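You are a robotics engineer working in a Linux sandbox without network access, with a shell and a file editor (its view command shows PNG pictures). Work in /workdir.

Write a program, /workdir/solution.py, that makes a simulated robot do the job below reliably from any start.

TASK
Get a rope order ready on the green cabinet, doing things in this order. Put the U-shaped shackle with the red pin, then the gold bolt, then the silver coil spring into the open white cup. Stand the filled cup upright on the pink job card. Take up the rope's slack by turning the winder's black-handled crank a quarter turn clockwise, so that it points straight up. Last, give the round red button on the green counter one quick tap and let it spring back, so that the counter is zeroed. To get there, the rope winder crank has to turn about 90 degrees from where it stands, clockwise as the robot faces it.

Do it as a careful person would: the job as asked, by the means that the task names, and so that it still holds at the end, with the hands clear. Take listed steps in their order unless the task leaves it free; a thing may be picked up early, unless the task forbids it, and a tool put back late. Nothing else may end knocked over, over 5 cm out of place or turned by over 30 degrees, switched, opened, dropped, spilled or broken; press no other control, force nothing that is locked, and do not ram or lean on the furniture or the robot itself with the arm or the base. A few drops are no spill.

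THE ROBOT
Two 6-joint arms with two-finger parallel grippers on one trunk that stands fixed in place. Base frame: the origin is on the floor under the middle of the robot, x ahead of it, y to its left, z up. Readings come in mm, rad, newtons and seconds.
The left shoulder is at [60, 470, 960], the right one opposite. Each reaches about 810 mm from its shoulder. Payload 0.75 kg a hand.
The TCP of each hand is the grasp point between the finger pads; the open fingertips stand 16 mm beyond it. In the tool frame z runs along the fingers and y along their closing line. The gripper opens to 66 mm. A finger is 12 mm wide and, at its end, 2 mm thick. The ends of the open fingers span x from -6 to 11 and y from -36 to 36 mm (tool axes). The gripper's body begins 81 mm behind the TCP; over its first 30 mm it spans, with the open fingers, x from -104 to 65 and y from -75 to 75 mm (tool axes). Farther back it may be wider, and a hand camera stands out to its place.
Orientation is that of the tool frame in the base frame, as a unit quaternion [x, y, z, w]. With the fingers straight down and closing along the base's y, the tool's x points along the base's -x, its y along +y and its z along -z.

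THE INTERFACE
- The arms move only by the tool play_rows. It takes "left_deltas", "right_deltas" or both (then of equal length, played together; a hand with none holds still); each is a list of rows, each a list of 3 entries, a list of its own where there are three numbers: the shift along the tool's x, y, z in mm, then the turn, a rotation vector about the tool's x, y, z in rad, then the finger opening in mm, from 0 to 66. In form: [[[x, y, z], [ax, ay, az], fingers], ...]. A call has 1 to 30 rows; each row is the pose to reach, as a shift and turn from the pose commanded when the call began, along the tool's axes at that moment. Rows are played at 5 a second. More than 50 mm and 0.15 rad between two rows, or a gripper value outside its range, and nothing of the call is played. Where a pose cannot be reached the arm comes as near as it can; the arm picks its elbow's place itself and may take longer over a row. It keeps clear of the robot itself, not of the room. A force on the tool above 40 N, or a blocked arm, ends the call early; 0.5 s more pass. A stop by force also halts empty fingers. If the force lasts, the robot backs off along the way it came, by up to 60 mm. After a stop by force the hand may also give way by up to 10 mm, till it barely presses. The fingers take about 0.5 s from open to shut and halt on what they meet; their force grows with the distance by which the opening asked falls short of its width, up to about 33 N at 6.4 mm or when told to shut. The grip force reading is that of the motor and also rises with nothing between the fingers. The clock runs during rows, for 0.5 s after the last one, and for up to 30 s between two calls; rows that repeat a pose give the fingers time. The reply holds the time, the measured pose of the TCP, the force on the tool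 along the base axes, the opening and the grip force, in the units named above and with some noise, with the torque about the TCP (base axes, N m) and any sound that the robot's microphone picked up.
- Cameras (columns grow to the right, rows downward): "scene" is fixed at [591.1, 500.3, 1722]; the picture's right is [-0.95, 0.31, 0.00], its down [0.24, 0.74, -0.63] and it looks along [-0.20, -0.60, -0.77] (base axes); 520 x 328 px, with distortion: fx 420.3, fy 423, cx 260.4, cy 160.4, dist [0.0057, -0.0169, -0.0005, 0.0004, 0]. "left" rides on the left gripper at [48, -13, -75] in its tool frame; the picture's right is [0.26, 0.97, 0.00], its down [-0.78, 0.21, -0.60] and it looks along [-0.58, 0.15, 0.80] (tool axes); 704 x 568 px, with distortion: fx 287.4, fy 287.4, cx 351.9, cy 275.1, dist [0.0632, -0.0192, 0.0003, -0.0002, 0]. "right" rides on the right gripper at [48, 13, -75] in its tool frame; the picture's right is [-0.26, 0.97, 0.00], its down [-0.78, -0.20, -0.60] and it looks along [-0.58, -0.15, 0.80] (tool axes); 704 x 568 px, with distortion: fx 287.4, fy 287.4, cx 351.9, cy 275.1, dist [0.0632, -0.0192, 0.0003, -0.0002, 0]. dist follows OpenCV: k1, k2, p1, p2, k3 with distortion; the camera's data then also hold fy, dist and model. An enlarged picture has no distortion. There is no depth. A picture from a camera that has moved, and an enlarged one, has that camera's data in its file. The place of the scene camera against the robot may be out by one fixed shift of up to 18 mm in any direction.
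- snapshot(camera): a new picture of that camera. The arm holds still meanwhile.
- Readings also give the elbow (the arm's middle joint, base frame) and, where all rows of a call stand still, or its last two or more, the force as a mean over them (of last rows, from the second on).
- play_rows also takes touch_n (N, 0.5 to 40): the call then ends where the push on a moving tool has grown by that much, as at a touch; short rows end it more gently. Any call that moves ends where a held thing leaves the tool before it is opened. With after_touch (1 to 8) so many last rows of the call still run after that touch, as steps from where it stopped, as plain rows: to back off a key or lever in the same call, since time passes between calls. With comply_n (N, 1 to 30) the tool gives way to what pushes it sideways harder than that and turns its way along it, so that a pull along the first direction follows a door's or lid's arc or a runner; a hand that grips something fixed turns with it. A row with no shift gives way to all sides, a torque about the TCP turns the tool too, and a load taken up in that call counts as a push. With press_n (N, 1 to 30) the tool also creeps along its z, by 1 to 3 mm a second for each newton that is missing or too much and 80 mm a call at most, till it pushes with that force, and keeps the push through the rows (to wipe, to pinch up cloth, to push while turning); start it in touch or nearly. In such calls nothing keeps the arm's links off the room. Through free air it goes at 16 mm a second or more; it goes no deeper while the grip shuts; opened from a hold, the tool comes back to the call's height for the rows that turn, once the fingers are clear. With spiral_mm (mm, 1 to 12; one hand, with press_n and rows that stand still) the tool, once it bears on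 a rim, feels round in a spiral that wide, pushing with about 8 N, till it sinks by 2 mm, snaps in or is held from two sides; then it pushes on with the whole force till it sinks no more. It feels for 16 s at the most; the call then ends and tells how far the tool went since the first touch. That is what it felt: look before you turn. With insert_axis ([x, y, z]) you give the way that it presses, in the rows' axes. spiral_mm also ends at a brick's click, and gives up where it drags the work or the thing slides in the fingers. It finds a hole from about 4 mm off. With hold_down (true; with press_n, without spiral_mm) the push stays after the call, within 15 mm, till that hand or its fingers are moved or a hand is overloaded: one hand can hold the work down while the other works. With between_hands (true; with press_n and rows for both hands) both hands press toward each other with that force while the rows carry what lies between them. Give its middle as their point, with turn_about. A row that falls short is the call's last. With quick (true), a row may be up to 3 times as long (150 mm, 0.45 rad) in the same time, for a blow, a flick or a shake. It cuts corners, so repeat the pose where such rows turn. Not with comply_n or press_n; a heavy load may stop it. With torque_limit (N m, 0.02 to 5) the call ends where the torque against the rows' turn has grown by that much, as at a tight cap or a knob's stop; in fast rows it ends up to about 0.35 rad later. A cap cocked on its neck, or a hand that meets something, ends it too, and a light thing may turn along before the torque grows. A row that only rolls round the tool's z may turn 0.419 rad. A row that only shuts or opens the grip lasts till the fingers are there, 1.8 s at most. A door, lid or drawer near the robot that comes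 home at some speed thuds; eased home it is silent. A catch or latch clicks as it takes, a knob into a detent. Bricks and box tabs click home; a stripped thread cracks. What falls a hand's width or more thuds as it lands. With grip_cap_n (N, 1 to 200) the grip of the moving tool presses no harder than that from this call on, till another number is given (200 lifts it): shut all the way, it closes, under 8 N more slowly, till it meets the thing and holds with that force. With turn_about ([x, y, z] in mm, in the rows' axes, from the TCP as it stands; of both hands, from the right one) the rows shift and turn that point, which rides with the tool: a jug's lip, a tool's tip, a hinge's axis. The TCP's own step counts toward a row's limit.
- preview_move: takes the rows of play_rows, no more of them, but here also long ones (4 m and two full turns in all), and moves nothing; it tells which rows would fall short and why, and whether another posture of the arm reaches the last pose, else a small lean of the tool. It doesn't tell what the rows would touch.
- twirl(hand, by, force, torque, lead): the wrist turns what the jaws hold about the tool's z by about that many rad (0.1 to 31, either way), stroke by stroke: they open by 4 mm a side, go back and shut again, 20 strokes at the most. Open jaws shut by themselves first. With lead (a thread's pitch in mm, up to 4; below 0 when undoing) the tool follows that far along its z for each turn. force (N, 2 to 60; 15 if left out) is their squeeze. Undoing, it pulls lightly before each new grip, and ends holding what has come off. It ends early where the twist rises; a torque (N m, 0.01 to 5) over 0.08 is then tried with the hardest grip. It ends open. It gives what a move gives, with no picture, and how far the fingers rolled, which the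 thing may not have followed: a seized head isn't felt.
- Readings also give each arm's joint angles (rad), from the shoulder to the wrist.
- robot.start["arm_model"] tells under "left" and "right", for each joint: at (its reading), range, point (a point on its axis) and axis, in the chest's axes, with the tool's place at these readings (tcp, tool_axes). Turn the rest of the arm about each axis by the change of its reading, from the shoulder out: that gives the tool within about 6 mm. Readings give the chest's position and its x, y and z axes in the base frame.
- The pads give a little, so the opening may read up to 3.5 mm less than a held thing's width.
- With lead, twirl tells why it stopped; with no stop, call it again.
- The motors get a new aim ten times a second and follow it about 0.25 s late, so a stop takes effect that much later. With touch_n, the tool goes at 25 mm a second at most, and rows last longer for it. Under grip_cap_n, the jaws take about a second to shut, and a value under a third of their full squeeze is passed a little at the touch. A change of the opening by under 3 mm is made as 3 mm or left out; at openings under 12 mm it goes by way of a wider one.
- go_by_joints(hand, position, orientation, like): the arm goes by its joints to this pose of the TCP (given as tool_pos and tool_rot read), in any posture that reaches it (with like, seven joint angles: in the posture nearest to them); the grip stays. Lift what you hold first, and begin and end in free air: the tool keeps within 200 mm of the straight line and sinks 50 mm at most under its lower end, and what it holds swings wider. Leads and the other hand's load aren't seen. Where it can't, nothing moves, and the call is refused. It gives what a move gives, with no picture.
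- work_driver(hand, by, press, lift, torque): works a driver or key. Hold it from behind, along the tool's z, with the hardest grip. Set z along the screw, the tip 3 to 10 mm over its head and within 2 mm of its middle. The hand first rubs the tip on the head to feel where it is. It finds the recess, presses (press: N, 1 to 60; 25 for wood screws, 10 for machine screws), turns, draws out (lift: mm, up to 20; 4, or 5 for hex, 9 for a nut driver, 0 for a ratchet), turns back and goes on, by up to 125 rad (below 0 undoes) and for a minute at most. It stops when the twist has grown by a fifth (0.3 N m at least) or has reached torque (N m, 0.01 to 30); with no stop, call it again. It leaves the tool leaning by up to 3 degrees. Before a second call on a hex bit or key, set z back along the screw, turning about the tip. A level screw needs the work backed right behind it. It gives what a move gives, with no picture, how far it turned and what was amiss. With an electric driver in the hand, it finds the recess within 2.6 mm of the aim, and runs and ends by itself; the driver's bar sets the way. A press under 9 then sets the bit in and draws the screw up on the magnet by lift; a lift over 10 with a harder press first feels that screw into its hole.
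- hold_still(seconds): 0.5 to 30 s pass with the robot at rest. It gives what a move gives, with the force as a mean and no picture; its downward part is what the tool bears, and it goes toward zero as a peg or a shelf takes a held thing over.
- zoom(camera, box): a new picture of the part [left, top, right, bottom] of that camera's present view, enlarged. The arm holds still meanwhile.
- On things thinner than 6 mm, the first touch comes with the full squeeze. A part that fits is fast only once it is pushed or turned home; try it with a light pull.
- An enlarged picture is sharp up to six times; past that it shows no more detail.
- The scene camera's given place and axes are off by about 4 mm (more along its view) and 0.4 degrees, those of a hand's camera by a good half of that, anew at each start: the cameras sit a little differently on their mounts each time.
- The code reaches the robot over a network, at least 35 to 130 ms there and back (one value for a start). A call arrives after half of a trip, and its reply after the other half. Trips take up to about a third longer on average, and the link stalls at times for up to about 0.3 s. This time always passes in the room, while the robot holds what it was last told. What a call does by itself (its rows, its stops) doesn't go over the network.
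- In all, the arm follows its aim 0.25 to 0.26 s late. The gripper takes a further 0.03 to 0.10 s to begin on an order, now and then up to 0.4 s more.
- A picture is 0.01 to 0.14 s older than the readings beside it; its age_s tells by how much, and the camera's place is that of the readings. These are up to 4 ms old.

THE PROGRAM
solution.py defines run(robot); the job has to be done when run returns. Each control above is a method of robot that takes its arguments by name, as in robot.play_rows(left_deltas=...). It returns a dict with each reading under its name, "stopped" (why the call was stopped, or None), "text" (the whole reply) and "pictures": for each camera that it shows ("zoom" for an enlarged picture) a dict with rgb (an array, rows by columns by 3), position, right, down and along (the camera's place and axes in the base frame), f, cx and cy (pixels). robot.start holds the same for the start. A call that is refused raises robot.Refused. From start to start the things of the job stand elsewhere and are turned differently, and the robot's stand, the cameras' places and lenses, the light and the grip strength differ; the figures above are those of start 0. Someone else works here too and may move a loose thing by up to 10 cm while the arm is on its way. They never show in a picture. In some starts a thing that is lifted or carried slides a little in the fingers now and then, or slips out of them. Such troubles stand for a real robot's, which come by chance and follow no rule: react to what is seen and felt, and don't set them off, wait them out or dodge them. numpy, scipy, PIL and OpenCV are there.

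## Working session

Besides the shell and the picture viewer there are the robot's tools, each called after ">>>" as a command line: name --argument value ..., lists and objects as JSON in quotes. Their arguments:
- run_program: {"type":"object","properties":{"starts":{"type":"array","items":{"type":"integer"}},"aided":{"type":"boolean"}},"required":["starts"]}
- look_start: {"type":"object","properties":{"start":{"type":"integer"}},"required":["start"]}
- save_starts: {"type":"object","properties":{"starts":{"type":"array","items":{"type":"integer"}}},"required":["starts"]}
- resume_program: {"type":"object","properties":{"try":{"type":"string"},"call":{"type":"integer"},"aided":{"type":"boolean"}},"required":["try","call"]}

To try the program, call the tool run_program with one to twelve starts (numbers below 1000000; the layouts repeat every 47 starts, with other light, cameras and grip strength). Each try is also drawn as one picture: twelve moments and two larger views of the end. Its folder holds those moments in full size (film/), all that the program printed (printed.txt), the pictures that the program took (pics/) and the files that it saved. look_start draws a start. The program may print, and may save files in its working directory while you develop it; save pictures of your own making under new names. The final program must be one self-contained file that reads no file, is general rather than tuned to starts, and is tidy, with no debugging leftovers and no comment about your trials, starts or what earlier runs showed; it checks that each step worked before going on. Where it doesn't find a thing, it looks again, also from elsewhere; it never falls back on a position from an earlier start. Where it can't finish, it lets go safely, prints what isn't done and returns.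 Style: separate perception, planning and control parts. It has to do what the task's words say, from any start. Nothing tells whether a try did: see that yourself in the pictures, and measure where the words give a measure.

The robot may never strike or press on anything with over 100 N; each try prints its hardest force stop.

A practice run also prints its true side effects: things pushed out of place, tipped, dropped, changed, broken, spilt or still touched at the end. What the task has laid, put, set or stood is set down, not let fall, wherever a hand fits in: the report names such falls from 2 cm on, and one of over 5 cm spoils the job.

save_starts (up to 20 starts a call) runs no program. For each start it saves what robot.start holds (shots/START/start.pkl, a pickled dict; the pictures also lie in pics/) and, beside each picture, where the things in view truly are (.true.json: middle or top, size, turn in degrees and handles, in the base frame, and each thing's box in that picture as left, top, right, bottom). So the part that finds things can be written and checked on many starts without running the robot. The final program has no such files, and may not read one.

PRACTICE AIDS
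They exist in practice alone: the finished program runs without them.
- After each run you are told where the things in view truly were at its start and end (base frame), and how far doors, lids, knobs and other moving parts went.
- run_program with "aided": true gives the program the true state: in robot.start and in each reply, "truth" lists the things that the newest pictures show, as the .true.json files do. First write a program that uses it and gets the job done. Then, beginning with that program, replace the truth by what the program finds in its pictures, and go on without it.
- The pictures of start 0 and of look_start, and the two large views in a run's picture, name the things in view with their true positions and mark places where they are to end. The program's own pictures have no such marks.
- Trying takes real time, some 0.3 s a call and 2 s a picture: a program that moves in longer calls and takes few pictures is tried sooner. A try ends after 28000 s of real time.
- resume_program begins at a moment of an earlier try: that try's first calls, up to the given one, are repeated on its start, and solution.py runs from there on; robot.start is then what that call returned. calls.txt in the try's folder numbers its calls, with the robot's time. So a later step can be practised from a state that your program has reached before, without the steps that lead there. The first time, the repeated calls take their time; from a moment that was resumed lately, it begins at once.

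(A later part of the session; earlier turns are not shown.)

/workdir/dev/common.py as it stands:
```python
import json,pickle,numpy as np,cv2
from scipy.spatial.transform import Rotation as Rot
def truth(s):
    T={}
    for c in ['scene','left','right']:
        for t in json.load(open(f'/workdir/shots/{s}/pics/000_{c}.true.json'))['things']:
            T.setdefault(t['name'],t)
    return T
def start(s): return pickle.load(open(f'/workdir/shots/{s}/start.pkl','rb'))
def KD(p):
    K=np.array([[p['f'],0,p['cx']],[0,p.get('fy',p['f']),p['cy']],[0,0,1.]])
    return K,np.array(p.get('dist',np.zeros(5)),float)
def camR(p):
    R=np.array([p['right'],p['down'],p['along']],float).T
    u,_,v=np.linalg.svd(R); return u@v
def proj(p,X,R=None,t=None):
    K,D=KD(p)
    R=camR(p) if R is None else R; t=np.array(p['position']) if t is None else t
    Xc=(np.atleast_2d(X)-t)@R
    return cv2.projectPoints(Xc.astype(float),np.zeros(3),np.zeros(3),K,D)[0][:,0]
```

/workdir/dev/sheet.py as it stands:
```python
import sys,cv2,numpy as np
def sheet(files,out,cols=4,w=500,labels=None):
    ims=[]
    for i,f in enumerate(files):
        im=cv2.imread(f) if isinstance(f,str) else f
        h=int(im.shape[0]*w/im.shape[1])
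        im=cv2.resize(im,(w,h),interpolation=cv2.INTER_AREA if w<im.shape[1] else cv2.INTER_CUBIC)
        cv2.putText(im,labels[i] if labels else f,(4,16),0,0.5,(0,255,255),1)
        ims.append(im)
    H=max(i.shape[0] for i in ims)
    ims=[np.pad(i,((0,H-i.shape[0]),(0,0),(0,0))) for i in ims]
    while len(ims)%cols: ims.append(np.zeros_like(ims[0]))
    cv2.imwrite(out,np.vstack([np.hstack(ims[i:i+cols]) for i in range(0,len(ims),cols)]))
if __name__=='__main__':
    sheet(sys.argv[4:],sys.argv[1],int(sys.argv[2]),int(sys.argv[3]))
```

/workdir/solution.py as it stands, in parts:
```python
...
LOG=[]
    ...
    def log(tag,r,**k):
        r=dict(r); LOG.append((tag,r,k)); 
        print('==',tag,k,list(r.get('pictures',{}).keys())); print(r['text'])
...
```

View /workdir/runs/004_start0/film.png

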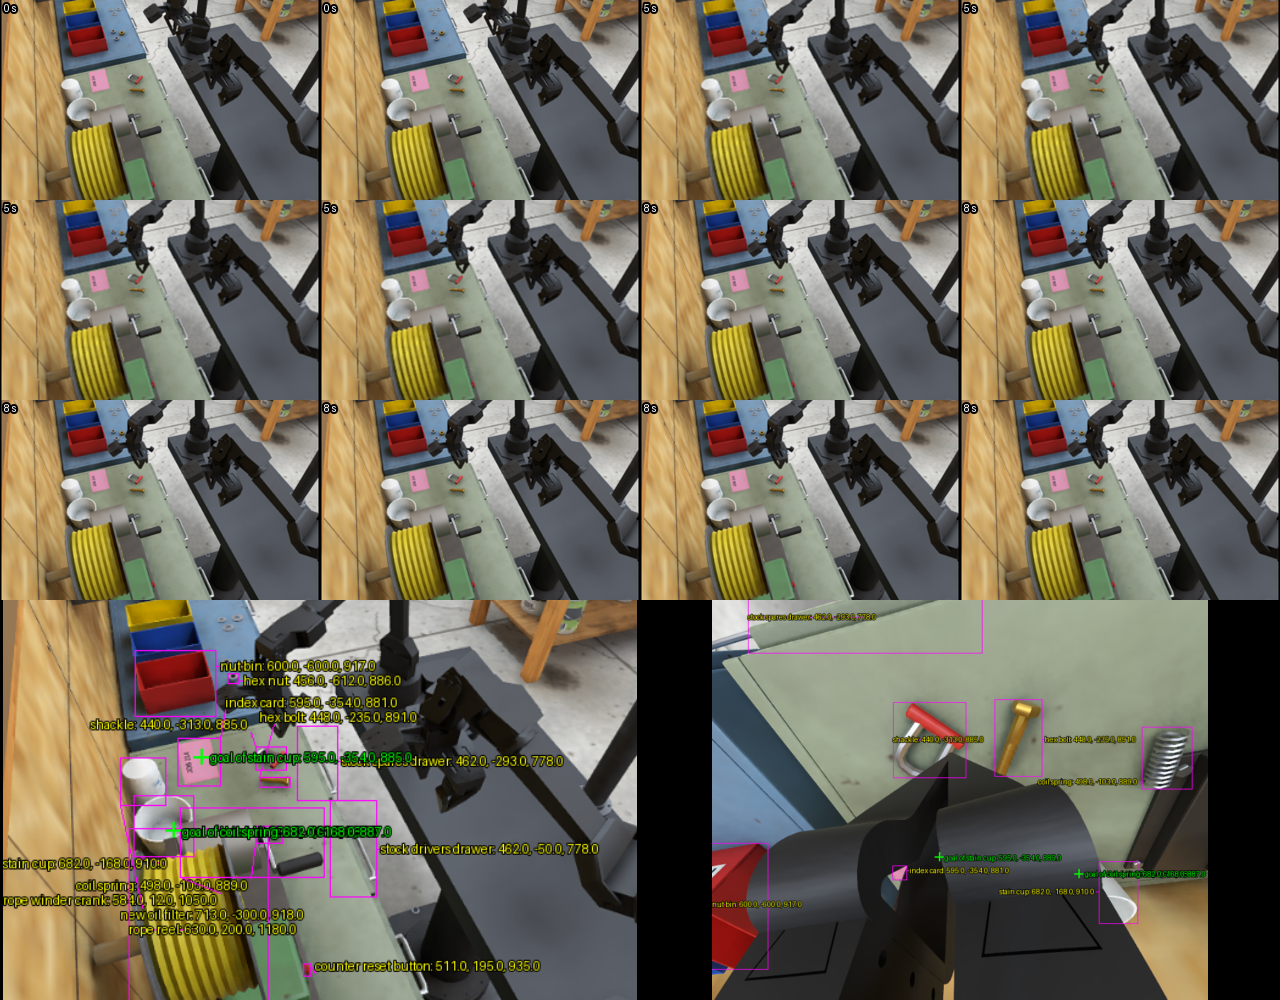

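```bash
cd /workdir; P=runs/004_start0/pics; python3 dev/sheet.py view/a.png 3 660 $P/003_right.png $P/006_right.png $P/009_zoom.png $P/012_right.png $P/015_right.png $P/016_scene.png; cat $P/009_zoom.json; echo; cat $P/006_right.json; python3 -c "
import pickle
L=pickle.load(open('runs/004_start0/log.pkl','rb'))
for t,r,k in L: print(t,[x for x in r if not x.startswith('left') and not x.startswith('right')])
print(L[2][1]['truth'])
print(L[0][1])
"
```

```text
{"position": [370.9, -267.1, 1061.1], "right": [0.257, 0.9663, 0.009], "down": [0.7721, -0.211, 0.5993], "along": [0.5811, -0.1471, -0.8004], "f": 685.8, "cx": 356.1, "cy": 412.5, "age_s": 0.021}
{"position": [371.1, -267.2, 1062.1], "right": [0.2567, 0.9665, 0.0095], "down": [0.7715, -0.2109, 0.6002], "along": [0.5821, -0.1467, -0.7998], "f": 287.4, "cx": 351.9, "cy": 275.1, "fy": 287.4, "dist": [0.0632, -0.0192, 0.0003, -0.0002, 0], "model": "radial", "age_s": 0.045}preview ['stopped', 'text', 'every row is in reach', 'truth', 'pictures']
move ['stopped', 'text', 'time', 'chest position', 'chest axes', 'truth', 'pictures']
snap ['stopped', 'text', 'taken', 'truth', 'pictures']
preview ['stopped', 'text', 'every row is in reach', 'truth', 'pictures']
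move ['stopped', 'text', 'time', 'chest position', 'chest axes', 'truth', 'pictures']
snap ['stopped', 'text', 'taken', 'truth', 'pictures']
hold ['stopped', 'text', 'time', 'chest position', 'chest axes', 'truth', 'pictures']
zoom ['stopped', 'text', '2.39 times; it has an f, cx and cy of its own', 'truth', 'pictures']
preview ['stopped', 'text', 'every row is in reach', 'truth', 'pictures']
move ['stopped', 'text', 'time', 'chest position', 'chest axes', 'truth', 'pictures']
snap ['stopped', 'text', 'taken', 'truth', 'pictures']
preview ['stopped', 'text', 'every row is in reach', 'truth', 'pictures']
move ['stopped', 'text', 'time', 'chest position', 'chest axes', 'truth', 'pictures']
snap ['stopped', 'text', 'taken', 'truth', 'pictures']
snap ['stopped', 'text', 'taken', 'truth', 'pictures']
[{'name': 'shackle', 'centre': [440.0, -313.0, 885.0], 'size': [61.0, 52.0, 12.0], 'yaw': -47.0, 'tilt': 1, 'foot_top_z': [879.0, 892.0]}, {'name': 'stain cup', 'centre': [682.0, -168.0, 910.0], 'size': [110.0, 105.0, 60.0], 'yaw': 93.0, 'tilt': 0, 'foot_top_z': [880.0, 940.0]}, {'name': 'hex bolt', 'centre': [448.0, -235.0, 891.0], 'size': [63.0, 19.0, 22.0], 'yaw': -24.0, 'tilt': 0, 'foot_top_z': [880.0, 902.0]}, {'name': 'coil spring', 'centre': [498.0, -103.0, 889.0], 'size': [56.0, 21.0, 21.0], 'yaw': 3.0, 'tilt': 22, 'foot_top_z': [876.0, 903.0]}, {'name': 'index card', 'centre': [595.0, -354.0, 881.0], 'size': [127.0, 76.0, 2.0], 'yaw': -91.0, 'tilt': 0, 'foot_top_z': [880.0, 882.0]}, {'name': 'rope winder crank', 'centre': [584.0, 12.0, 1050.0], 'handles': [[475.0, 80.0, 1050.0]], 'moves': 'turns', 'axis': [1.0, 0.0, 0.0], 'pivot': [520.0, 10.0, 1050.0], 'now': 90.0, 'shut_open': [0.0, 360.0]}, {'name': 'counter reset button', 'centre': [511.0, 195.0, 935.0], 'handles': [[505.0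, 195.0, 935.0]], 'moves': 'slides', 'axis': [1.0, 0.0, 0.0], 'now': -0.0, 'shut_open': [0.0, 6.0]}, {'name': 'stock spares drawer', 'centre': [462.0, -293.0, 778.0], 'handles': [[304.0, -293.0, 794.0]], 'moves': 'slides', 'axis': [-1.0, 0.0, 0.0], 'now': 0.0, 'shut_open': [0.0, 288.0]}, {'name': 'carburetor', 'centre': [417.0, -348.0, 763.0], 'size': [71.0, 60.0, 58.0], 'yaw': -84.0, 'tilt': 0, 'foot_top_z': [734.0, 792.0]}, {'name': 'new oil filter', 'centre': [713.0, -300.0, 918.0], 'size': [74.0, 74.0, 75.0], 'yaw': -90.0, 'tilt': 0, 'foot_top_z': [880.0, 955.0]}, {'name': 'screwdriver', 'centre': [497.0, -101.0, 746.0], 'size': [245.0, 24.0, 25.0], 'yaw': 21.0, 'tilt': 0, 'foot_top_z': [734.0, 759.0]}, {'name': 'stock drivers drawer', 'centre': [462.0, -50.0, 778.0], 'handles': [[304.0, -50.0, 794.0]], 'moves': 'slides', 'axis': [-1.0, 0.0, 0.0], 'now': 0.0, 'shut_open': [0.0, 288.0]}, {'name': 'rope reel', 'centre': [630.0, 200.0, 1180.0], 'moves': 'turns', 'axis': [1.0, 0.0, 0.0], 'pivot': [630.0, 200.0, 1180.0], 'now': 55.8, 'shut_open': [0.0, 360.0]}, {'name': 'hex nut', 'centre': [456.0, -612.0, 886.0], 'size': [24.0, 28.0, 13.0], 'yaw': -81.0, 'tilt': 0, 'foot_top_z': [880.0, 893.0]}, {'name': 'stock pliers drawer', 'centre': [462.0, 193.0, 778.0], 'handles': [[304.0, 193.0, 794.0]], 'moves': 'slides', 'axis': [-1.0, 0.0, 0.0], 'now': 0.0, 'shut_open': [0.0, 288.0]}, {'name': 'screwdriver', 'centre': [461.0, 44.0, 746.0], 'size': [175.0, 24.0, 25.0], 'yaw': 0.0, 'tilt': 0, 'foot_top_z': [734.0, 759.0]}]
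{'stopped': None, 'text': 'every row is in reach', 'every row is in reach': '', 'truth': [{'name': 'shackle', 'centre': [440.0, -313.0, 885.0], 'size': [61.0, 52.0, 12.0], 'yaw': -47.0, 'tilt': 1, 'foot_top_z': [879.0, 892.0]}, {'name': 'stain cup', 'centre': [682.0, -168.0, 910.0], 'size': [110.0, 105.0, 60.0], 'yaw': 93.0, 'tilt': 0, 'foot_top_z': [880.0, 940.0]}, {'name': 'hex bolt', 'centre': [448.0, -235.0, 891.0], 'size': [63.0, 19.0, 22.0], 'yaw': -24.0, 'tilt': 0, 'foot_top_z': [880.0, 902.0]}, {'name': 'coil spring', 'centre': [498.0, -103.0, 889.0], 'size': [56.0, 21.0, 21.0], 'yaw': 3.0, 'tilt': 22, 'foot_top_z': [876.0, 903.0]}, {'name': 'index card', 'centre': [595.0, -354.0, 881.0], 'size': [127.0, 76.0, 2.0], 'yaw': -91.0, 'tilt': 0, 'foot_top_z': [880.0, 882.0]}, {'name': 'rope winder crank', 'centre': [584.0, 12.0, 1050.0], 'handles': [[475.0, 80.0, 1050.0]], 'moves': 'turns', 'axis': [1.0, 0.0, 0.0], 'pivot': [520.0, 10.0, 1050.0], 'now': 90.0, 'shut_open': [0.0, 360.0]}, {'name': 'counter reset button', 'centre': [511.0, 195.0, 935.0], 'handles': [[505.0, 195.0, 935.0]], 'moves': 'slides', 'axis': [1.0, 0.0, 0.0], 'now': -0.0, 'shut_open': [0.0, 6.0]}, {'name': 'rope reel', 'centre': [630.0, 200.0, 1180.0], 'moves': 'turns', 'axis': [1.0, 0.0, 0.0], 'pivot': [630.0, 200.0, 1180.0], 'now': 55.8, 'shut_open': [0.0, 360.0]}, {'name': 'stock spares drawer', 'centre': [462.0, -293.0, 778.0], 'handles': [[304.0, -293.0, 794.0]], 'moves': 'slides', 'axis': [-1.0, 0.0, 0.0], 'now': 0.0, 'shut_open': [0.0, 288.0]}, {'name': 'stock pliers drawer', 'centre': [462.0, 193.0, 778.0], 'handles': [[304.0, 193.0, 794.0]], 'moves': 'slides', 'axis': [-1.0, 0.0, 0.0], 'now': 0.0, 'shut_open': [0.0, 288.0]}, {'name': 'screwdriver', 'centre': [461.0, 44.0, 746.0], 'size':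 [175.0, 24.0, 25.0], 'yaw': 0.0, 'tilt': 0, 'foot_top_z': [734.0, 759.0]}, {'name': 'carburetor', 'centre': [417.0, -348.0, 763.0], 'size': [71.0, 60.0, 58.0], 'yaw': -84.0, 'tilt': 0, 'foot_top_z': [734.0, 792.0]}, {'name': 'stock drivers drawer', 'centre': [462.0, -50.0, 778.0], 'handles': [[304.0, -50.0, 794.0]], 'moves': 'slides', 'axis': [-1.0, 0.0, 0.0], 'now': 0.0, 'shut_open': [0.0, 288.0]}, {'name': 'screwdriver', 'centre': [497.0, -101.0, 746.0], 'size': [245.0, 24.0, 25.0], 'yaw': 21.0, 'tilt': 0, 'foot_top_z': [734.0, 759.0]}], 'pictures': {}}
```

View /workdir/view/a.png

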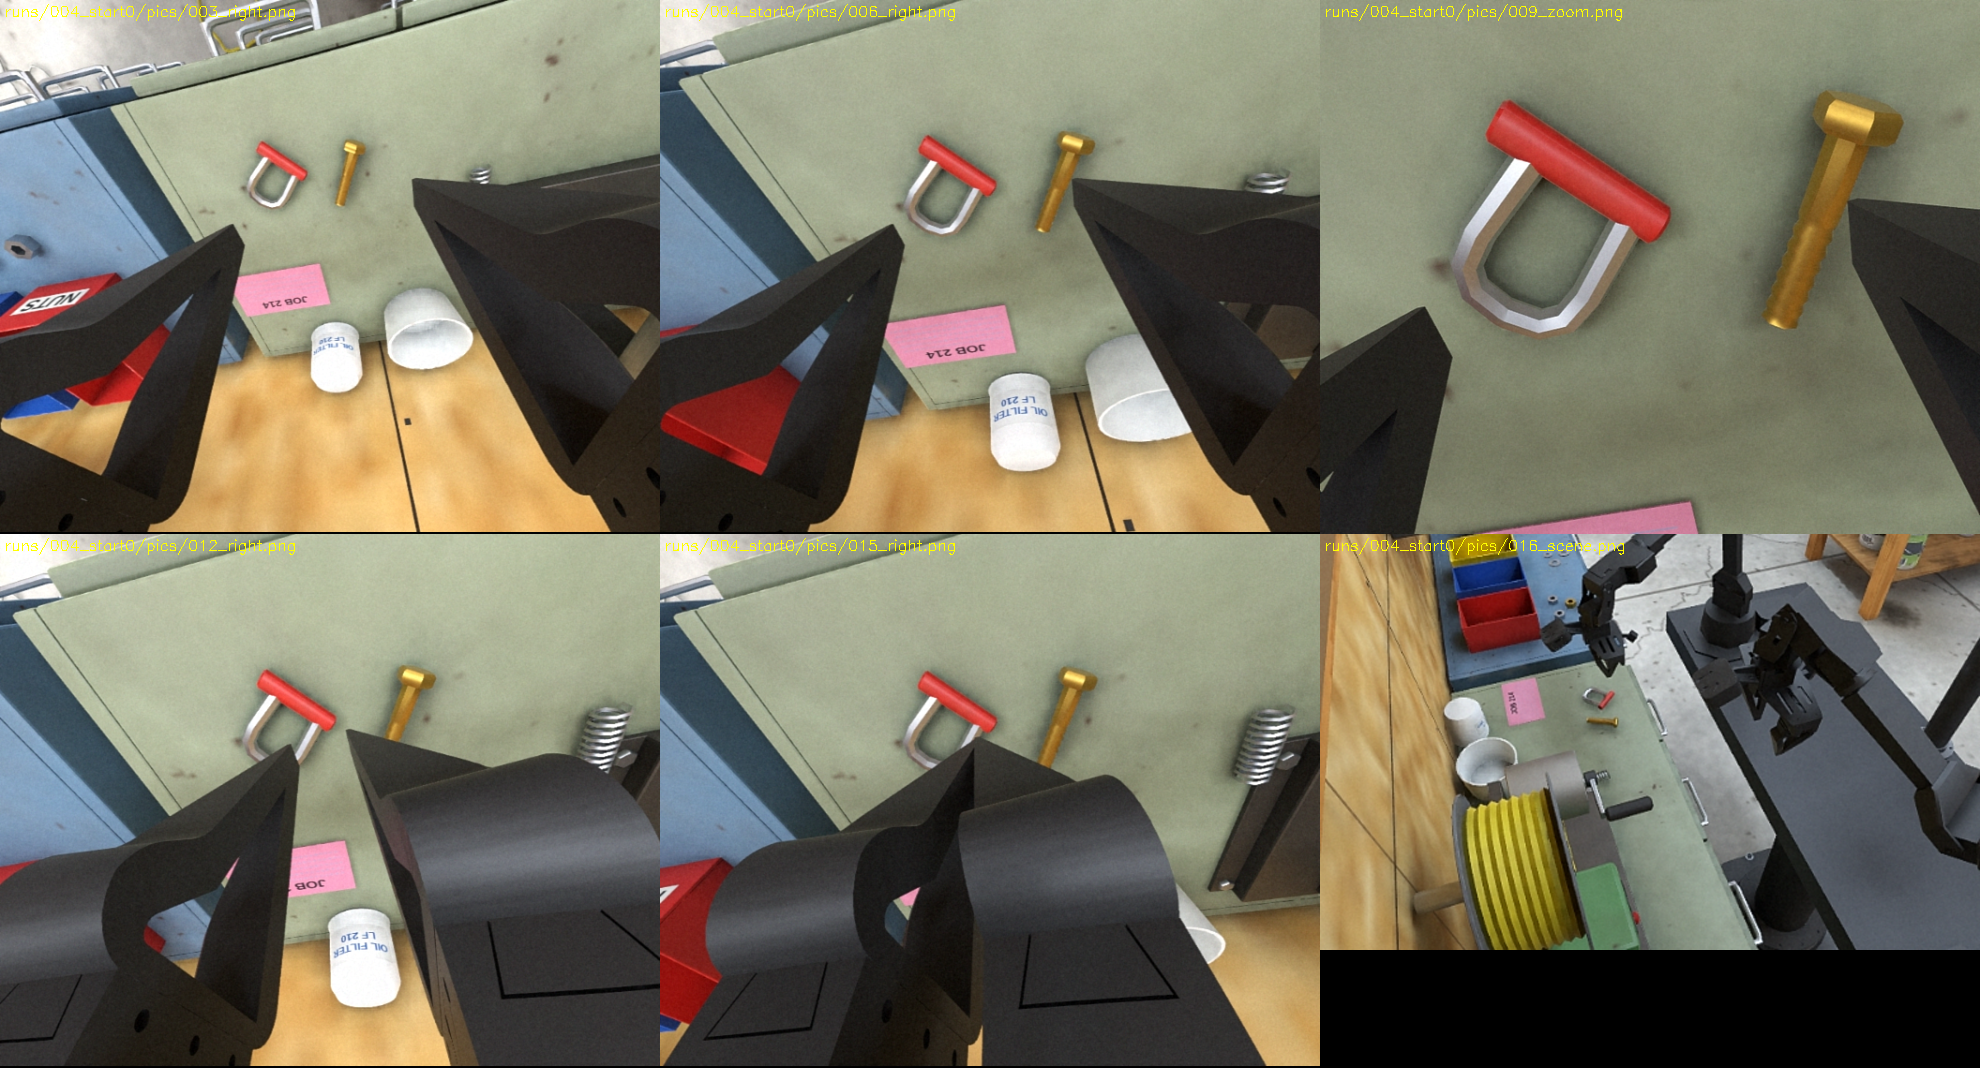

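```bash
cd /workdir; cat > dev/kin.py <<'E'
import numpy as np
from scipy.spatial.transform import Rotation as Rot
J=[0,1,3,4,5,6]
def rod(a,t):
    K=np.array([[0,-a[2],a[1]],[a[2],0,-a[0]],[-a[1],a[0],0]])
    return np.eye(3)+np.sin(t)*K+(1-np.cos(t))*K@K
class Kin:
    def __init__(s,m,chest):
        s.at=np.array(m['at'])[J]; s.rng=np.array(m['range'])[J]
        s.pt=np.array(m['point'])[J]+chest; s.ax=np.array(m['axis'])[J]; s.ax/=np.linalg.norm(s.ax,axis=1)[:,None]
        s.p=np.array(m['tcp'])+chest; s.R=Rot.from_matrix(np.array(m['tool_axes']).T).as_matrix()
    def fk(s,q,full=False):
        R=np.eye(3);t=np.zeros(3);P=[];A=[]
        for i in range(6):
            P.append(R@s.pt[i]+t);A.append(R@s.ax[i])
            Ri=rod(s.ax[i],q[i]-s.at[i]); t=R@(s.pt[i]-Ri@s.pt[i])+t; R=R@Ri
        if full: return R@s.p+t,R@s.R,np.array(P),np.array(A)
        return R@s.p+t,R@s.R
    def jac(s,q):
        p,R,P,A=s.fk(q,True)
        return np.vstack([np.cross(A,p-P).T,A.T])
    def ik(s,p,R,q):
        q=np.array(q,float)
        for _ in range(100):
            p1,R1=s.fk(q); e=np.r_[p-p1,200*Rot.from_matrix(R@R1.T).as_rotvec()]
            if np.linalg.norm(e)<0.05: break
            Jm=s.jac(q);Jm[3:]*=200
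            d=np.linalg.solve(Jm.T@Jm+25*np.eye(6),Jm.T@e); d*=min(1,0.3/np.abs(d).max())
            q=np.clip(q+d,s.rng[:,0],s.rng[:,1])
        return q,np.linalg.norm(e)
E
cd dev; python3 - <<'E'
from common import *
from kin import *
np.set_printoptions(precision=3,suppress=True)
for s in (0,2,16):
  d=start(s)
  for h in ('left','right'):
    k=Kin(d['arm_model'][h],np.array([0,0,960.]))
    p,R,P,A=k.fk(np.zeros(6),True); print(h,p,'\n',R,'\n',P,'\n',A) if s==0 else print(h,p)
L=pickle.load(open('/workdir/runs/004_start0/log.pkl','rb'))
k=Kin(start(0)['arm_model']['right'],np.array([0,0,960.]))
for t,r,kk in L:
    if 'right_tool_pos' in r:
        p,R=k.fk(np.array(r['right_joint angles'])[J]); print(p-r['right_tool_pos'],(Rot.from_matrix(R)*Rot.from_quat(r['right_tool_rot']).inv()).as_rotvec())
E
```

```text
left [ 119.579  470.017 1759.716] 
 [[ 1.     0.001 -0.001]
 [-0.001  1.     0.   ]
 [ 0.001 -0.     1.   ]] 
 [[  60.     470.     911.9  ]
 [  60.     470.     960.   ]
 [ 119.576  470.034 1260.001]
 [ 119.57   470.012 1460.017]
 [ 119.61   470.002 1560.   ]
 [ 119.665  469.986 1664.708]] 
 [[ 0.  0. -1.]
 [-0.  1.  0.]
 [-0.  1. -0.]
 [-0. -0. -1.]
 [-0.  1. -0.]
 [-0.  0. -1.]]
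right [ 119.392 -469.985 1759.816] 
 [[ 1.    -0.001 -0.001]
 [ 0.001  1.     0.   ]
 [ 0.001 -0.     1.   ]] 
 [[  60.    -470.     912.   ]
 [  60.    -470.     960.   ]
 [ 119.553 -469.964 1259.984]
 [ 119.471 -470.039 1459.951]
 [ 119.454 -470.012 1560.007]
 [ 119.493 -469.989 1664.812]] 
 [[ 0.  0.  1.]
 [-0.  1.  0.]
 [-0.  1.  0.]
 [-0.  0.  1.]
 [ 0.  1. -0.]
 [-0.  0.  1.]]
left [ 119.65   469.945 1759.684]
right [ 119.431 -469.983 1759.696]
left [ 119.544  470.022 1759.798]
right [ 119.463 -470.001 1759.586]
[-0.176  0.19   0.035] [ 0. -0. -0.]
[ 0.52  -0.05   0.119] [ 0.001 -0.     0.   ]
[-0.239 -0.145 -0.062] [ 0. -0.  0.]
[ 0.025 -0.041  0.181] [0.002 0.    0.   ]
[-0.243 -0.081 -0.253] [0.001 0.001 0.   ]
```

```bash
cd /workdir; cat > dev/base.py <<'E'
import pickle
class Ctl:
    def __init__(s,robot):
        s.r=robot; st=robot.start; s.last=st; s.LOG=[]
        s.cmd={h:(np.array(st[h+'_tool_pos']),Rot.from_quat(st[h+'_tool_rot']).as_matrix()) for h in ('left','right')}
        s.kin={h:Kin(st['arm_model'][h],np.array(st['chest position'])) for h in ('left','right')}
        s.g={'left':66,'right':66}
    def q(s,h): return np.array(s.last[h+'_joint angles'])[J]
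    def log(s,tag,r,**k):
        r={a:b for a,b in r.items()}
        if 'time' in r: s.last=r
        s.LOG.append((tag,r,k))
        return r
    def ok(s,h,p,R):
        p0,R0=s.cmd[h]; q=s.q(h); w=Rot.from_matrix(R0.T@R).as_rotvec()
        for t in np.linspace(0.1,1,10):
            q,e=s.kin[h].ik(p0+t*(np.array(p)-p0),R0@Rot.from_rotvec(t*w).as_matrix(),q)
            if e>1 or q[2]<0.45 or abs(q[4])<0.25: return False
        return True
    def move(s,h,p,R=None,g=None,step=35,hold=1,**kw):
        p0,R0=s.cmd[h]; R=R0 if R is None else R
        if g is not None: s.g[h]=g
        d=R0.T@(np.array(p)-p0); w=Rot.from_matrix(R0.T@R).as_rotvec()
        n=int(max(1,np.ceil(np.linalg.norm(d)/step),np.ceil(np.linalg.norm(w)/0.13)))
        rows=[[list(d*i/n),list(w*i/n),s.g[h]] for i in list(range(1,n+1))+[n]*hold]
        r=s.r.play_rows(**{h+'_deltas':rows},**kw)
        s.cmd[h]=(np.array(p,float),R)
        if r['stopped']: print('STOP',r['text'])
        return s.log('move',r,h=h,p=np.array(p,float),R=R)
    def snap(s,c):
        r=s.r.snapshot(camera=c); s.log('snap',r,h=c,last={a:b for a,b in s.last.items() if a not in('pictures','truth')}); return r
    def save(s):
        for t,r,k in s.LOG:
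            for c,p in r.get('pictures',{}).items(): p.pop('rgb',None)
        pickle.dump(s.LOG,open('log.pkl','wb'))
def ori(az,tilt,roll):
    """tool z tilted from straight down toward azimuth az; roll 0 = camera on the near side"""
    D=np.diag([-1.,1,-1])
    return Rot.from_euler('z',az,degrees=True).as_matrix()@Rot.from_euler('y',-tilt,degrees=True).as_matrix()@Rot.from_euler('z',roll,degrees=True).as_matrix()@D
E
cat > dev/x_collect.py <<'E'
def run(robot):
    c=Ctl(robot); T={t['name']:t for t in robot.start['truth']}
    pv=np.array(T['rope winder crank']['pivot']); rng=np.random.default_rng(int(pv[0]+pv[1]+robot.start['left_tool_pos'][0]))
    c.move('left',[280,400,1150],ori(0,0,0))
    n=0
    while n<26:
        p=np.array([pv[0]+rng.uniform(-170,10),pv[1]+rng.uniform(-370,-150),rng.uniform(990,1100)])
        az=np.degrees(np.arctan2(p[1]+470,p[0]-60))
        R=ori(az+rng.uniform(-20,20),rng.uniform(-5,40),rng.uniform(-100,70))
        if not c.ok('right',p,R): continue
        c.move('right',p,R); c.snap('right'); n+=1
    c.move('right',[280,-400,1150],ori(0,0,0))
    n=0
    while n<14:
        p=np.array([pv[0]+rng.uniform(-200,-150),pv[1]+rng.uniform(0,200),rng.uniform(980,1100)])
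        az=np.degrees(np.arctan2(p[1]-470,p[0]-60))
        R=ori(az*rng.uniform(0,1),rng.uniform(0,60),rng.uniform(-40,40))
        if not c.ok('left',p,R): continue
        c.move('left',p,R); c.snap('left'); n+=1
    c.save()
E
cat dev/kin.py dev/base.py dev/x_collect.py > solution.py
```

```text
(no output)
```

>>> run_program --starts '[0,3,6]' --aided true

```text
start 0: the program ran to its end; ended at 117 s after 82 calls; force stops 0; side effects: none; picture: runs/005_start0/film.png
truly, at the start (base frame, mm): shackle middle [440.0, -313.0, 885.0], turned -47.0 degrees; stain cup middle [682.0, -168.0, 910.0], turned 93.0 degrees; hex bolt middle [448.0, -235.0, 891.0], turned -24.0 degrees; coil spring middle [498.0, -103.0, 889.0], turned 3.0 degrees; index card middle [595.0, -354.0, 881.0], turned -91.0 degrees; rope winder crank middle [584.0, 12.0, 1050.0], turned to 90.0 degrees (shut 0.0, open 360.0); counter reset button middle [511.0, 195.0, 935.0], slid to -0.0 (shut 0.0, open 6.0); rope reel middle [630.0, 200.0, 1180.0], turned to 55.8 degrees (shut 0.0, open 360.0); stock spares drawer middle [462.0, -293.0, 778.0], slid to 0.0 (shut 0.0, open 288.0); stock pliers drawer middle [462.0, 193.0, 778.0], slid to 0.0 (shut 0.0, open 288.0); screwdriver middle [461.0, 44.0, 746.0], turned 0.0 degrees; carburetor middle [417.0, -348.0, 763.0], turned -84.0 degrees; stock drivers drawer middle [462.0, -50.0, 778.0], slid to 0.0 (shut 0.0, open 288.0); screwdriver middle [497.0, -101.0, 746.0], turned 21.0 degrees
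truly, at the end (base frame, mm): shackle middle [440.0, -313.0, 885.0], turned -47.0 degrees; stain cup middle [682.0, -168.0, 910.0], turned 93.0 degrees; hex bolt middle [448.0, -235.0, 891.0], turned -24.0 degrees; coil spring middle [498.0, -103.0, 889.0], turned 3.0 degrees; index card middle [595.0, -354.0, 881.0], turned -91.0 degrees; rope winder crank middle [584.0, 12.0, 1050.0], turned to 90.0 degrees (shut 0.0, open 360.0); counter reset button middle [511.0, 195.0, 935.0], slid to -0.0 (shut 0.0, open 6.0); stock pliers drawer middle [462.0, 193.0, 778.0], slid to 0.0 (shut 0.0, open 288.0); rope reel middle [630.0, 200.0, 1180.0], turned to 55.8 degrees (shut 0.0, open 360.0); screwdriver middle [461.0, 44.0, 746.0], turned 0.0 degrees; stock drivers drawer middle [462.0, -50.0, 778.0], slid to 0.0 (shut 0.0, open 288.0); hex nut middle [456.0, -612.0, 886.0], turned -81.0 degrees; hex nut middle [420.0, -650.0, 886.0], turned -108.0 degrees; organizer m4 drawer middle [646.0, -557.0, 1229.0], slid to -0.0 (shut 0.0, open 116.0); hex nut middle [460.0, -678.0, 886.0], turned -70.0 degrees; organizer 5/16 drawer middle [646.0, -557.0, 1295.0], slid to 0.0 (shut 0.0, open 116.0)
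truly, parts that move: rope winder crank turns from 0 (shut) to 360 (open) degrees: 90 at the start, 90 to 90 on the way, 90 at the end; counter reset button slides from 0 (shut) to 6 (open) mm: -0 at the start, -0 to -0 on the way, -0 at the end; rope reel turns from 0 (shut) to 360 (open) degrees: 55.8 at the start, 55.8 to 55.8 on the way, 55.8 at the end; stock spares drawer slides from 0 (shut) to 288 (open) mm: 0 at the start, 0 to 0 on the way, 0 at the end; stock pliers drawer slides from 0 (shut) to 288 (open) mm: 0 at the start, 0 to 0 on the way, 0 at the end; stock drivers drawer slides from 0 (shut) to 288 (open) mm: 0 at the start, 0 to 0 on the way, 0 at the end; stock brushes drawer slides from 0 (shut) to 288 (open) mm: 0 at the start, 0 to 0 on the way, 0 at the end; stock sprockets drawer slides from 0 (shut) to 288 (open) mm: 0 at the start, 0 to 0 on the way, 0 at the end

start 3: the program ran to its end; ended at 112 s after 82 calls; force stops 0; side effects: none; picture: runs/005_start3/film.png
truly, at the start (base frame, mm): shackle middle [386.0, -195.0, 885.0], turned -24.0 degrees; stain cup middle [631.0, -183.0, 910.0], turned 167.0 degrees; hex bolt middle [369.0, -311.0, 891.0], turned 79.0 degrees; coil spring middle [430.0, -55.0, 889.0], turned 157.0 degrees; index card middle [557.0, -359.0, 881.0], turned -112.0 degrees; rope winder crank middle [584.0, 12.0, 1050.0], turned to 90.0 degrees (shut 0.0, open 360.0); counter reset button middle [511.0, 195.0, 935.0], slid to -0.0 (shut 0.0, open 6.0); rope reel middle [630.0, 200.0, 1180.0], turned to 55.8 degrees (shut 0.0, open 360.0); stock spares drawer middle [462.0, -293.0, 778.0], slid to 0.0 (shut 0.0, open 288.0); stock drivers drawer middle [462.0, -50.0, 778.0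], slid to 0.0 (shut 0.0, open 288.0); screwdriver middle [497.0, -101.0, 746.0], turned 21.0 degrees; carburetor middle [417.0, -348.0, 763.0], turned -84.0 degrees; stock pliers drawer middle [462.0, 193.0, 778.0], slid to 0.0 (shut 0.0, open 288.0); screwdriver middle [461.0, 44.0, 746.0], turned 0.0 degrees
truly, at the end (base frame, mm): shackle middle [386.0, -195.0, 885.0], turned -24.0 degrees; stain cup middle [631.0, -183.0, 910.0], turned 167.0 degrees; hex bolt middle [369.0, -311.0, 891.0], turned 79.0 degrees; coil spring middle [430.0, -55.0, 889.0], turned 157.0 degrees; index card middle [557.0, -359.0, 881.0], turned -112.0 degrees; rope winder crank middle [584.0, 12.0, 1050.0], turned to 90.0 degrees (shut 0.0, open 360.0); counter reset button middle [511.0, 195.0, 935.0], slid to -0.0 (shut 0.0, open 6.0); stock pliers drawer middle [462.0, 193.0, 778.0], slid to 0.0 (shut 0.0, open 288.0); screwdriver middle [461.0, 44.0, 746.0], turned 0.0 degrees; stock drivers drawer middle [462.0, -50.0, 778.0], slid to 0.0 (shut 0.0, open 288.0); rope reel middle [630.0, 200.0, 1180.0], turned to 55.8 degrees (shut 0.0, open 360.0); hex nut middle [456.0, -612.0, 886.0], turned -81.0 degrees; hex nut middle [420.0, -650.0, 886.0], turned -108.0 degrees; organizer m4 drawer middle [646.0, -557.0, 1229.0], slid to -0.0 (shut 0.0, open 116.0); stock pulleys drawer middle [462.0, 193.0, 641.0], slid to 0.0 (shut 0.0, open 288.0); stock sprockets drawer middle [462.0, -50.0, 641.0], slid to 0.0 (shut 0.0, open 288.0)
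truly, parts that move: rope winder crank turns from 0 (shut) to 360 (open) degrees: 90 at the start, 90 to 90 on the way, 90 at the end; counter reset button slides from 0 (shut) to 6 (open) mm: -0 at the start, -0 to -0 on the way, -0 at the end; rope reel turns from 0 (shut) to 360 (open) degrees: 55.8 at the start, 55.8 to 55.8 on the way, 55.8 at the end; stock spares drawer slides from 0 (shut) to 288 (open) mm: 0 at the start, 0 to 0 on the way, 0 at the end; stock drivers drawer slides from 0 (shut) to 288 (open) mm: 0 at the start, 0 to 0 on the way, 0 at the end; stock pliers drawer slides from 0 (shut) to 288 (open) mm: 0 at the start, 0 to 0 on the way, 0 at the end; stock bits drawer slides from 0 (shut) to 288 (open) mm: 0 at the start, 0 to 0 on the way, 0 at the end; stock brushes drawer slides from 0 (shut) to 288 (open) mm: 0 at the start, 0 to 0 on the way, 0 at the end

start 6: the program ran to its end; ended at 99 s after 82 calls; force stops 0; side effects: none; picture: runs/005_start6/film.png
truly, at the start (base frame, mm): shackle middle [358.0, -218.0, 885.0], turned 113.0 degrees; stain cup middle [624.0, -17.0, 910.0], turned 154.0 degrees; hex bolt middle [331.0, -64.0, 891.0], turned -5.0 degrees; coil spring middle [422.0, -17.0, 889.0], turned 104.0 degrees; index card middle [477.0, -225.0, 881.0], turned -35.0 degrees; rope winder crank middle [534.0, 162.0, 1050.0], turned to 90.0 degrees (shut 0.0, open 360.0); counter reset button middle [461.0, 345.0, 935.0], slid to -0.0 (shut 0.0, open 6.0); rope reel middle [580.0, 350.0, 1180.0], turned to 55.8 degrees (shut 0.0, open 360.0); stock spares drawer middle [412.0, -143.0, 778.0], slid to 0.0 (shut 0.0, open 288.0); stock pliers drawer middle [412.0, 343.0, 778.0], slid to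 0.0 (shut 0.0, open 288.0); stock drivers drawer middle [412.0, 100.0, 778.0], slid to 0.0 (shut 0.0, open 288.0); new oil filter middle [600.0, -194.0, 917.0], turned -90.0 degrees
truly, at the end (base frame, mm): shackle middle [358.0, -218.0, 885.0], turned 113.0 degrees; stain cup middle [624.0, -17.0, 910.0], turned 154.0 degrees; hex bolt middle [331.0, -64.0, 891.0], turned -5.0 degrees; coil spring middle [422.0, -17.0, 889.0], turned 104.0 degrees; index card middle [477.0, -225.0, 881.0], turned -35.0 degrees; rope winder crank middle [534.0, 162.0, 1050.0], turned to 90.0 degrees (shut 0.0, open 360.0); counter reset button middle [461.0, 345.0, 935.0], slid to -0.0 (shut 0.0, open 6.0); rope reel middle [580.0, 350.0, 1180.0], turned to 55.8 degrees (shut 0.0, open 360.0); hex nut middle [370.0, -500.0, 886.0], turned -108.0 degrees; hex nut middle [406.0, -462.0, 886.0], turned -81.0 degrees; stock pliers drawer middle [412.0, 343.0, 778.0], slid to 0.0 (shut 0.0, open 288.0); hex nut middle [410.0, -528.0, 886.0], turned -70.0 degrees; stock drivers drawer middle [412.0, 100.0, 778.0], slid to 0.0 (shut 0.0, open 288.0); nut bin middle [550.0, -450.0, 917.0], turned -90.0 degrees; stock bits drawer middle [412.0, -457.0, 778.0], slid to 0.0 (shut 0.0, open 288.0); bolt bin middle [550.0, -590.0, 917.0], turned -90.0 degrees
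truly, parts that move: rope winder crank turns from 0 (shut) to 360 (open) degrees: 90 at the start, 90 to 90 on the way, 90 at the end; counter reset button slides from 0 (shut) to 6 (open) mm: -0 at the start, -0 to -0 on the way, -0 at the end; rope reel turns from 0 (shut) to 360 (open) degrees: 55.8 at the start, 55.8 to 55.8 on the way, 55.8 at the end; stock spares drawer slides from 0 (shut) to 288 (open) mm: 0 at the start, 0 to 0 on the way, 0 at the end; stock pliers drawer slides from 0 (shut) to 288 (open) mm: 0 at the start, 0 to 0 on the way, 0 at the end; stock drivers drawer slides from 0 (shut) to 288 (open) mm: 0 at the start, 0 to 0 on the way, 0 at the end; stock brushes drawer slides from 0 (shut) to 288 (open) mm: 0 at the start, 0 to 0 on the way, 0 at the end; stock sprockets drawer slides from 0 (shut) to 288 (open) mm: 0 at the start, 0 to 0 on the way, 0 at the end
```

```bash
ls /workdir/runs
```

```text
004_start0
005_start0
005_start3
005_start6
```

```bash
cd /workdir; P=runs/005_start0/pics; python3 dev/sheet.py view/a.png 6 330 $(ls $P/*_right.png $P/*_left.png | sed -n '2,19p;28,33p')
```

```text
(no output)
```

View /workdir/view/a.png

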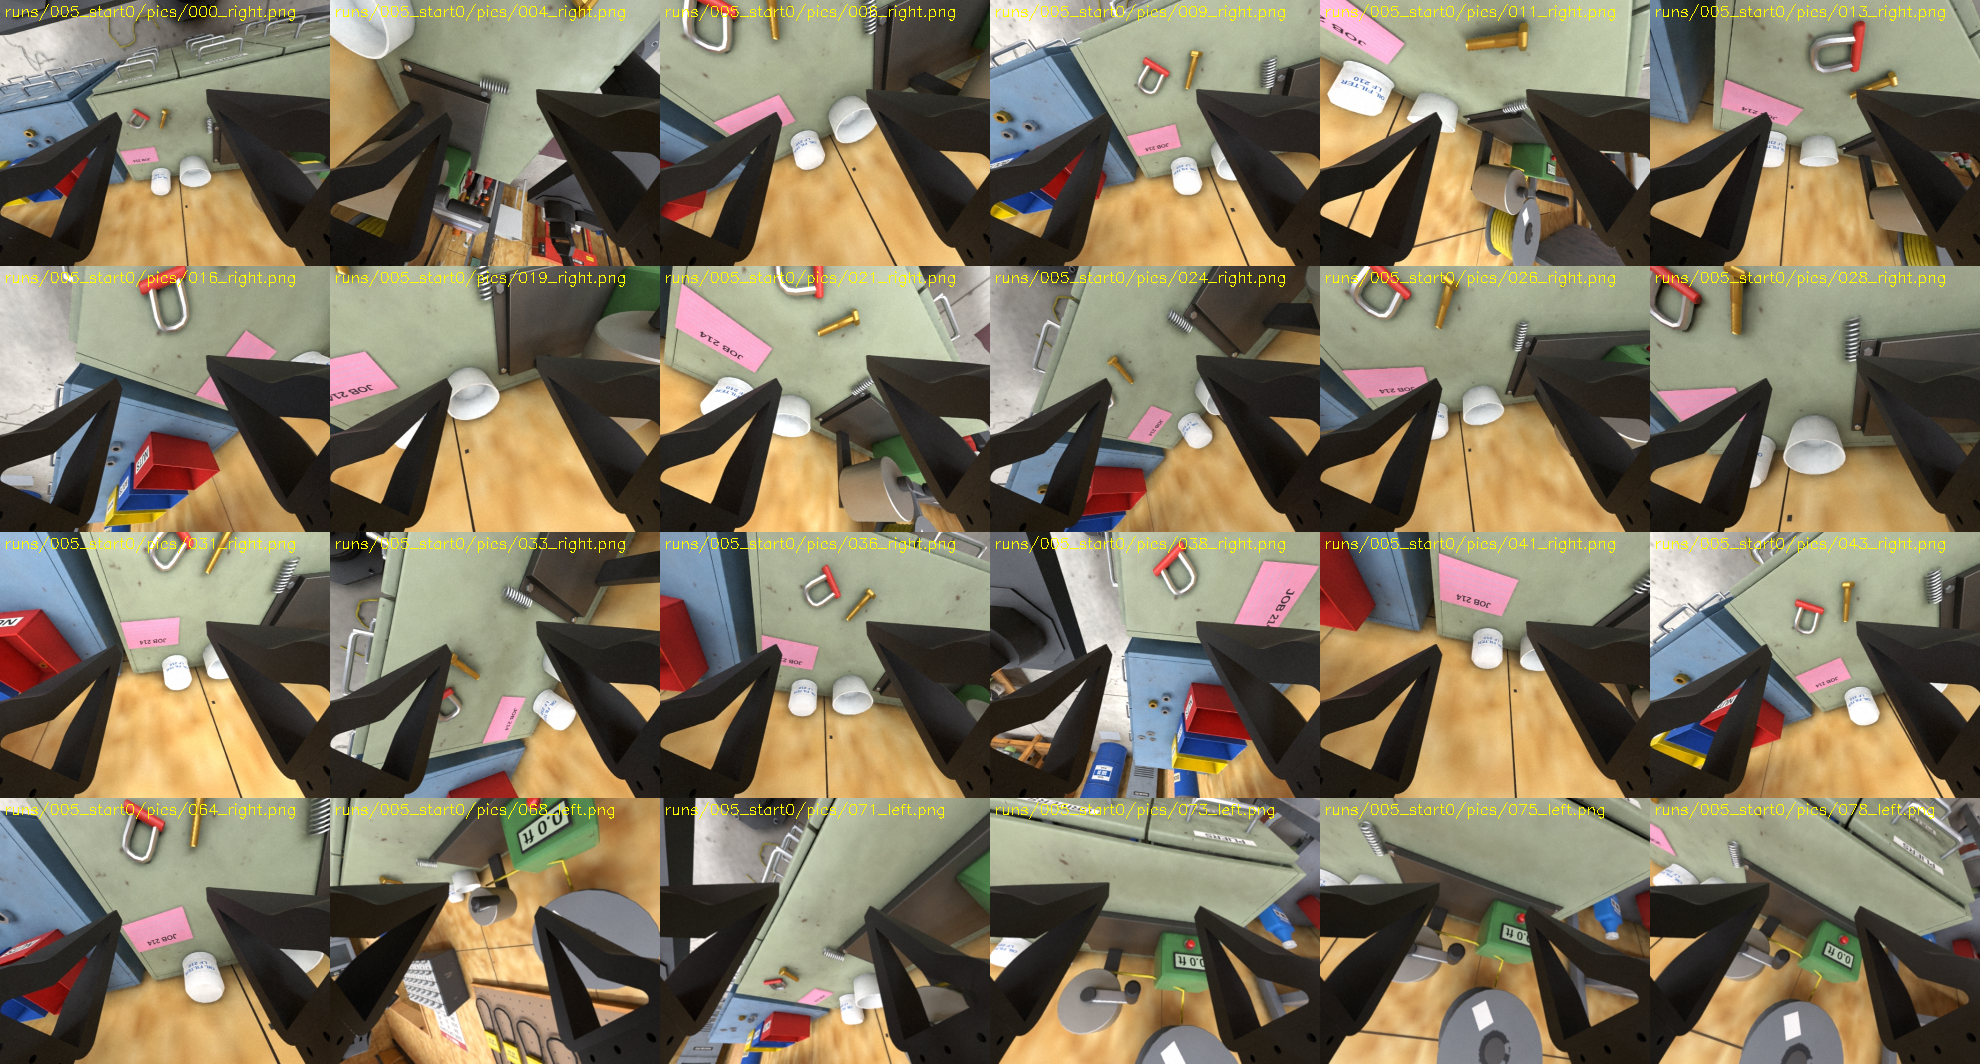

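```bash
cd /workdir; cat > dev/x_shape.py <<'E'
def run(robot):
    c=Ctl(robot); sc=robot.start['pictures']['scene']
    c.move('right',[300,-420,1150],ori(0,0,0))
    P=np.array([400,40,1300.])
    v=P-sc['position']; v/=np.linalg.norm(v)
    z=np.array([0.8,-0.6,0.]); z-=v*(z@v); z/=np.linalg.norm(z)
    def zoom():
        d=(np.array(c.last['left_tool_pos'])-80*z-sc['position']); u=sc['cx']+sc['f']*(d@sc['right'])/(d@sc['along']); w=sc['cy']+sc['f']*(d@sc['down'])/(d@sc['along'])
        r=robot.zoom(camera='scene',box=[int(max(0,u-130)),int(max(0,w-110)),int(min(520,u+130)),int(min(328,w+110))]); c.log('zoom',r,last={a:b for a,b in c.last.items() if a not in('pictures','truth')})
    c.move('left',[330,100,1250],ori(-30,50,0))
    for x in (v,np.cross(v,z)):
        x=x if x[2]<0 else -x
        R=np.array([x,np.cross(z,x),z]).T
        c.move('left',P,R,g=66,hold=4); zoom()
        c.move('left',P,R,g=0,hold=4); zoom()
    c.move('left',[280,400,1200],ori(0,0,0),g=66)
    c.move('right',[500,-250,1120],ori(10,50,0))
    for g in (66,50,35,20,10,0):
        c.move('right',[500,-250,1120],g=g,hold=4); c.snap('right')
    c.save()
E
cat dev/kin.py dev/base.py dev/x_shape.py > solution.py
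```

```text
(no output)
```

>>> run_program --starts '[0]' --aided true

```text
start 0: the program ran to its end; ended at 35 s after 24 calls; force stops 0; side effects: none; picture: runs/006_start0/film.png
truly, at the start (base frame, mm): shackle middle [440.0, -313.0, 885.0], turned -47.0 degrees; stain cup middle [682.0, -168.0, 910.0], turned 93.0 degrees; hex bolt middle [448.0, -235.0, 891.0], turned -24.0 degrees; coil spring middle [498.0, -103.0, 889.0], turned 3.0 degrees; index card middle [595.0, -354.0, 881.0], turned -91.0 degrees; rope winder crank middle [584.0, 12.0, 1050.0], turned to 90.0 degrees (shut 0.0, open 360.0); counter reset button middle [511.0, 195.0, 935.0], slid to -0.0 (shut 0.0, open 6.0); rope reel middle [630.0, 200.0, 1180.0], turned to 55.8 degrees (shut 0.0, open 360.0); stock spares drawer middle [462.0, -293.0, 778.0], slid to 0.0 (shut 0.0, open 288.0); stock pliers drawer middle [462.0, 193.0, 778.0], slid to 0.0 (shut 0.0, open 288.0); screwdriver middle [461.0, 44.0, 746.0], turned 0.0 degrees; carburetor middle [417.0, -348.0, 763.0], turned -84.0 degrees; stock drivers drawer middle [462.0, -50.0, 778.0], slid to 0.0 (shut 0.0, open 288.0); screwdriver middle [497.0, -101.0, 746.0], turned 21.0 degrees
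truly, at the end (base frame, mm): shackle middle [440.0, -313.0, 885.0], turned -47.0 degrees; stain cup middle [682.0, -168.0, 910.0], turned 93.0 degrees; hex bolt middle [448.0, -235.0, 891.0], turned -24.0 degrees; coil spring middle [498.0, -103.0, 889.0], turned 3.0 degrees; index card middle [595.0, -354.0, 881.0], turned -91.0 degrees; rope winder crank middle [584.0, 12.0, 1050.0], turned to 90.0 degrees (shut 0.0, open 360.0); counter reset button middle [511.0, 195.0, 935.0], slid to -0.0 (shut 0.0, open 6.0); new oil filter middle [713.0, -300.0, 918.0], turned -90.0 degrees; stock spares drawer middle [462.0, -293.0, 778.0], slid to 0.0 (shut 0.0, open 288.0); carburetor middle [417.0, -348.0, 763.0], turned -84.0 degrees; stock drivers drawer middle [462.0, -50.0, 778.0], slid to 0.0 (shut 0.0, open 288.0); screwdriver middle [497.0, -101.0, 746.0], turned 21.0 degrees; rope reel middle [630.0, 200.0, 1180.0], turned to 55.8 degrees (shut 0.0, open 360.0); nut bin middle [600.0, -600.0, 917.0], turned -90.0 degrees; hex nut middle [456.0, -612.0, 886.0], turned -81.0 degrees
truly, parts that move: rope winder crank turns from 0 (shut) to 360 (open) degrees: 90 at the start, 90 to 90 on the way, 90 at the end; counter reset button slides from 0 (shut) to 6 (open) mm: -0 at the start, -0 to -0 on the way, -0 at the end; rope reel turns from 0 (shut) to 360 (open) degrees: 55.8 at the start, 55.8 to 55.8 on the way, 55.8 at the end; stock spares drawer slides from 0 (shut) to 288 (open) mm: 0 at the start, 0 to 0 on the way, 0 at the end; stock pliers drawer slides from 0 (shut) to 288 (open) mm: 0 at the start, 0 to 0 on the way, 0 at the end; stock drivers drawer slides from 0 (shut) to 288 (open) mm: 0 at the start, 0 to 0 on the way, 0 at the end; stock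 bits drawer slides from 0 (shut) to 288 (open) mm: 0 at the start, 0 to 0 on the way, 0 at the end
```

```bash
cd /workdir; cat > dev/shape.py <<'E'
from common import *
from sheet import sheet
import glob
d='/workdir/runs/006_start0'
L=pickle.load(open(d+'/log.pkl','rb'))
Z=[(r,k) for t,r,k in L if t=='zoom']; F=sorted(glob.glob(d+'/pics/*zoom.png'))
out=[]
for i,((r,k),f) in enumerate(zip(Z,F)):
    im=cv2.imread(f); im=(255*(im/255.)**0.55).astype(np.uint8); p=r['pictures']['zoom']
    pos=np.array(k['last']['left_tool_pos']);R=Rot.from_quat(k['last']['left_tool_rot']).as_matrix()
    # orthophoto in the tool plane
    s=2.5; a,b=np.meshgrid(np.arange(-160,160,1/s),np.arange(-260,40,1/s))
    X=np.zeros(a.shape+(3,)); X[...,1 if i<2 else 0]=a; X[...,2]=b
    uv=proj(p,X.reshape(-1,3)@R.T+pos).reshape(a.shape+(2,)).astype(np.float32)
    o=cv2.remap(im,uv[...,0],uv[...,1],cv2.INTER_LINEAR)
    for g in range(-160,160,20):
        cv2.line(o,(int((g+160)*s),0),(int((g+160)*s),o.shape[0]),(0,200,0) if g else (0,0,255),1); cv2.putText(o,str(g),(int((g+160)*s),30),0,0.45,(0,0,255),1)
    for g in range(-260,40,20):
        cv2.line(o,(0,int((g+260)*s)),(o.shape[1],int((g+260)*s)),(0,200,0) if g else (0,0,255),1); cv2.putText(o,str(g),(0,int((g+260)*s)),0,0.45,(0,0,255),1)
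    out.append(o)
sheet(out,'/workdir/view/a.png',2,800,['y open','y shut','x open','x shut'])
E
cd dev; python3 shape.py
```

```text
(no output)
```

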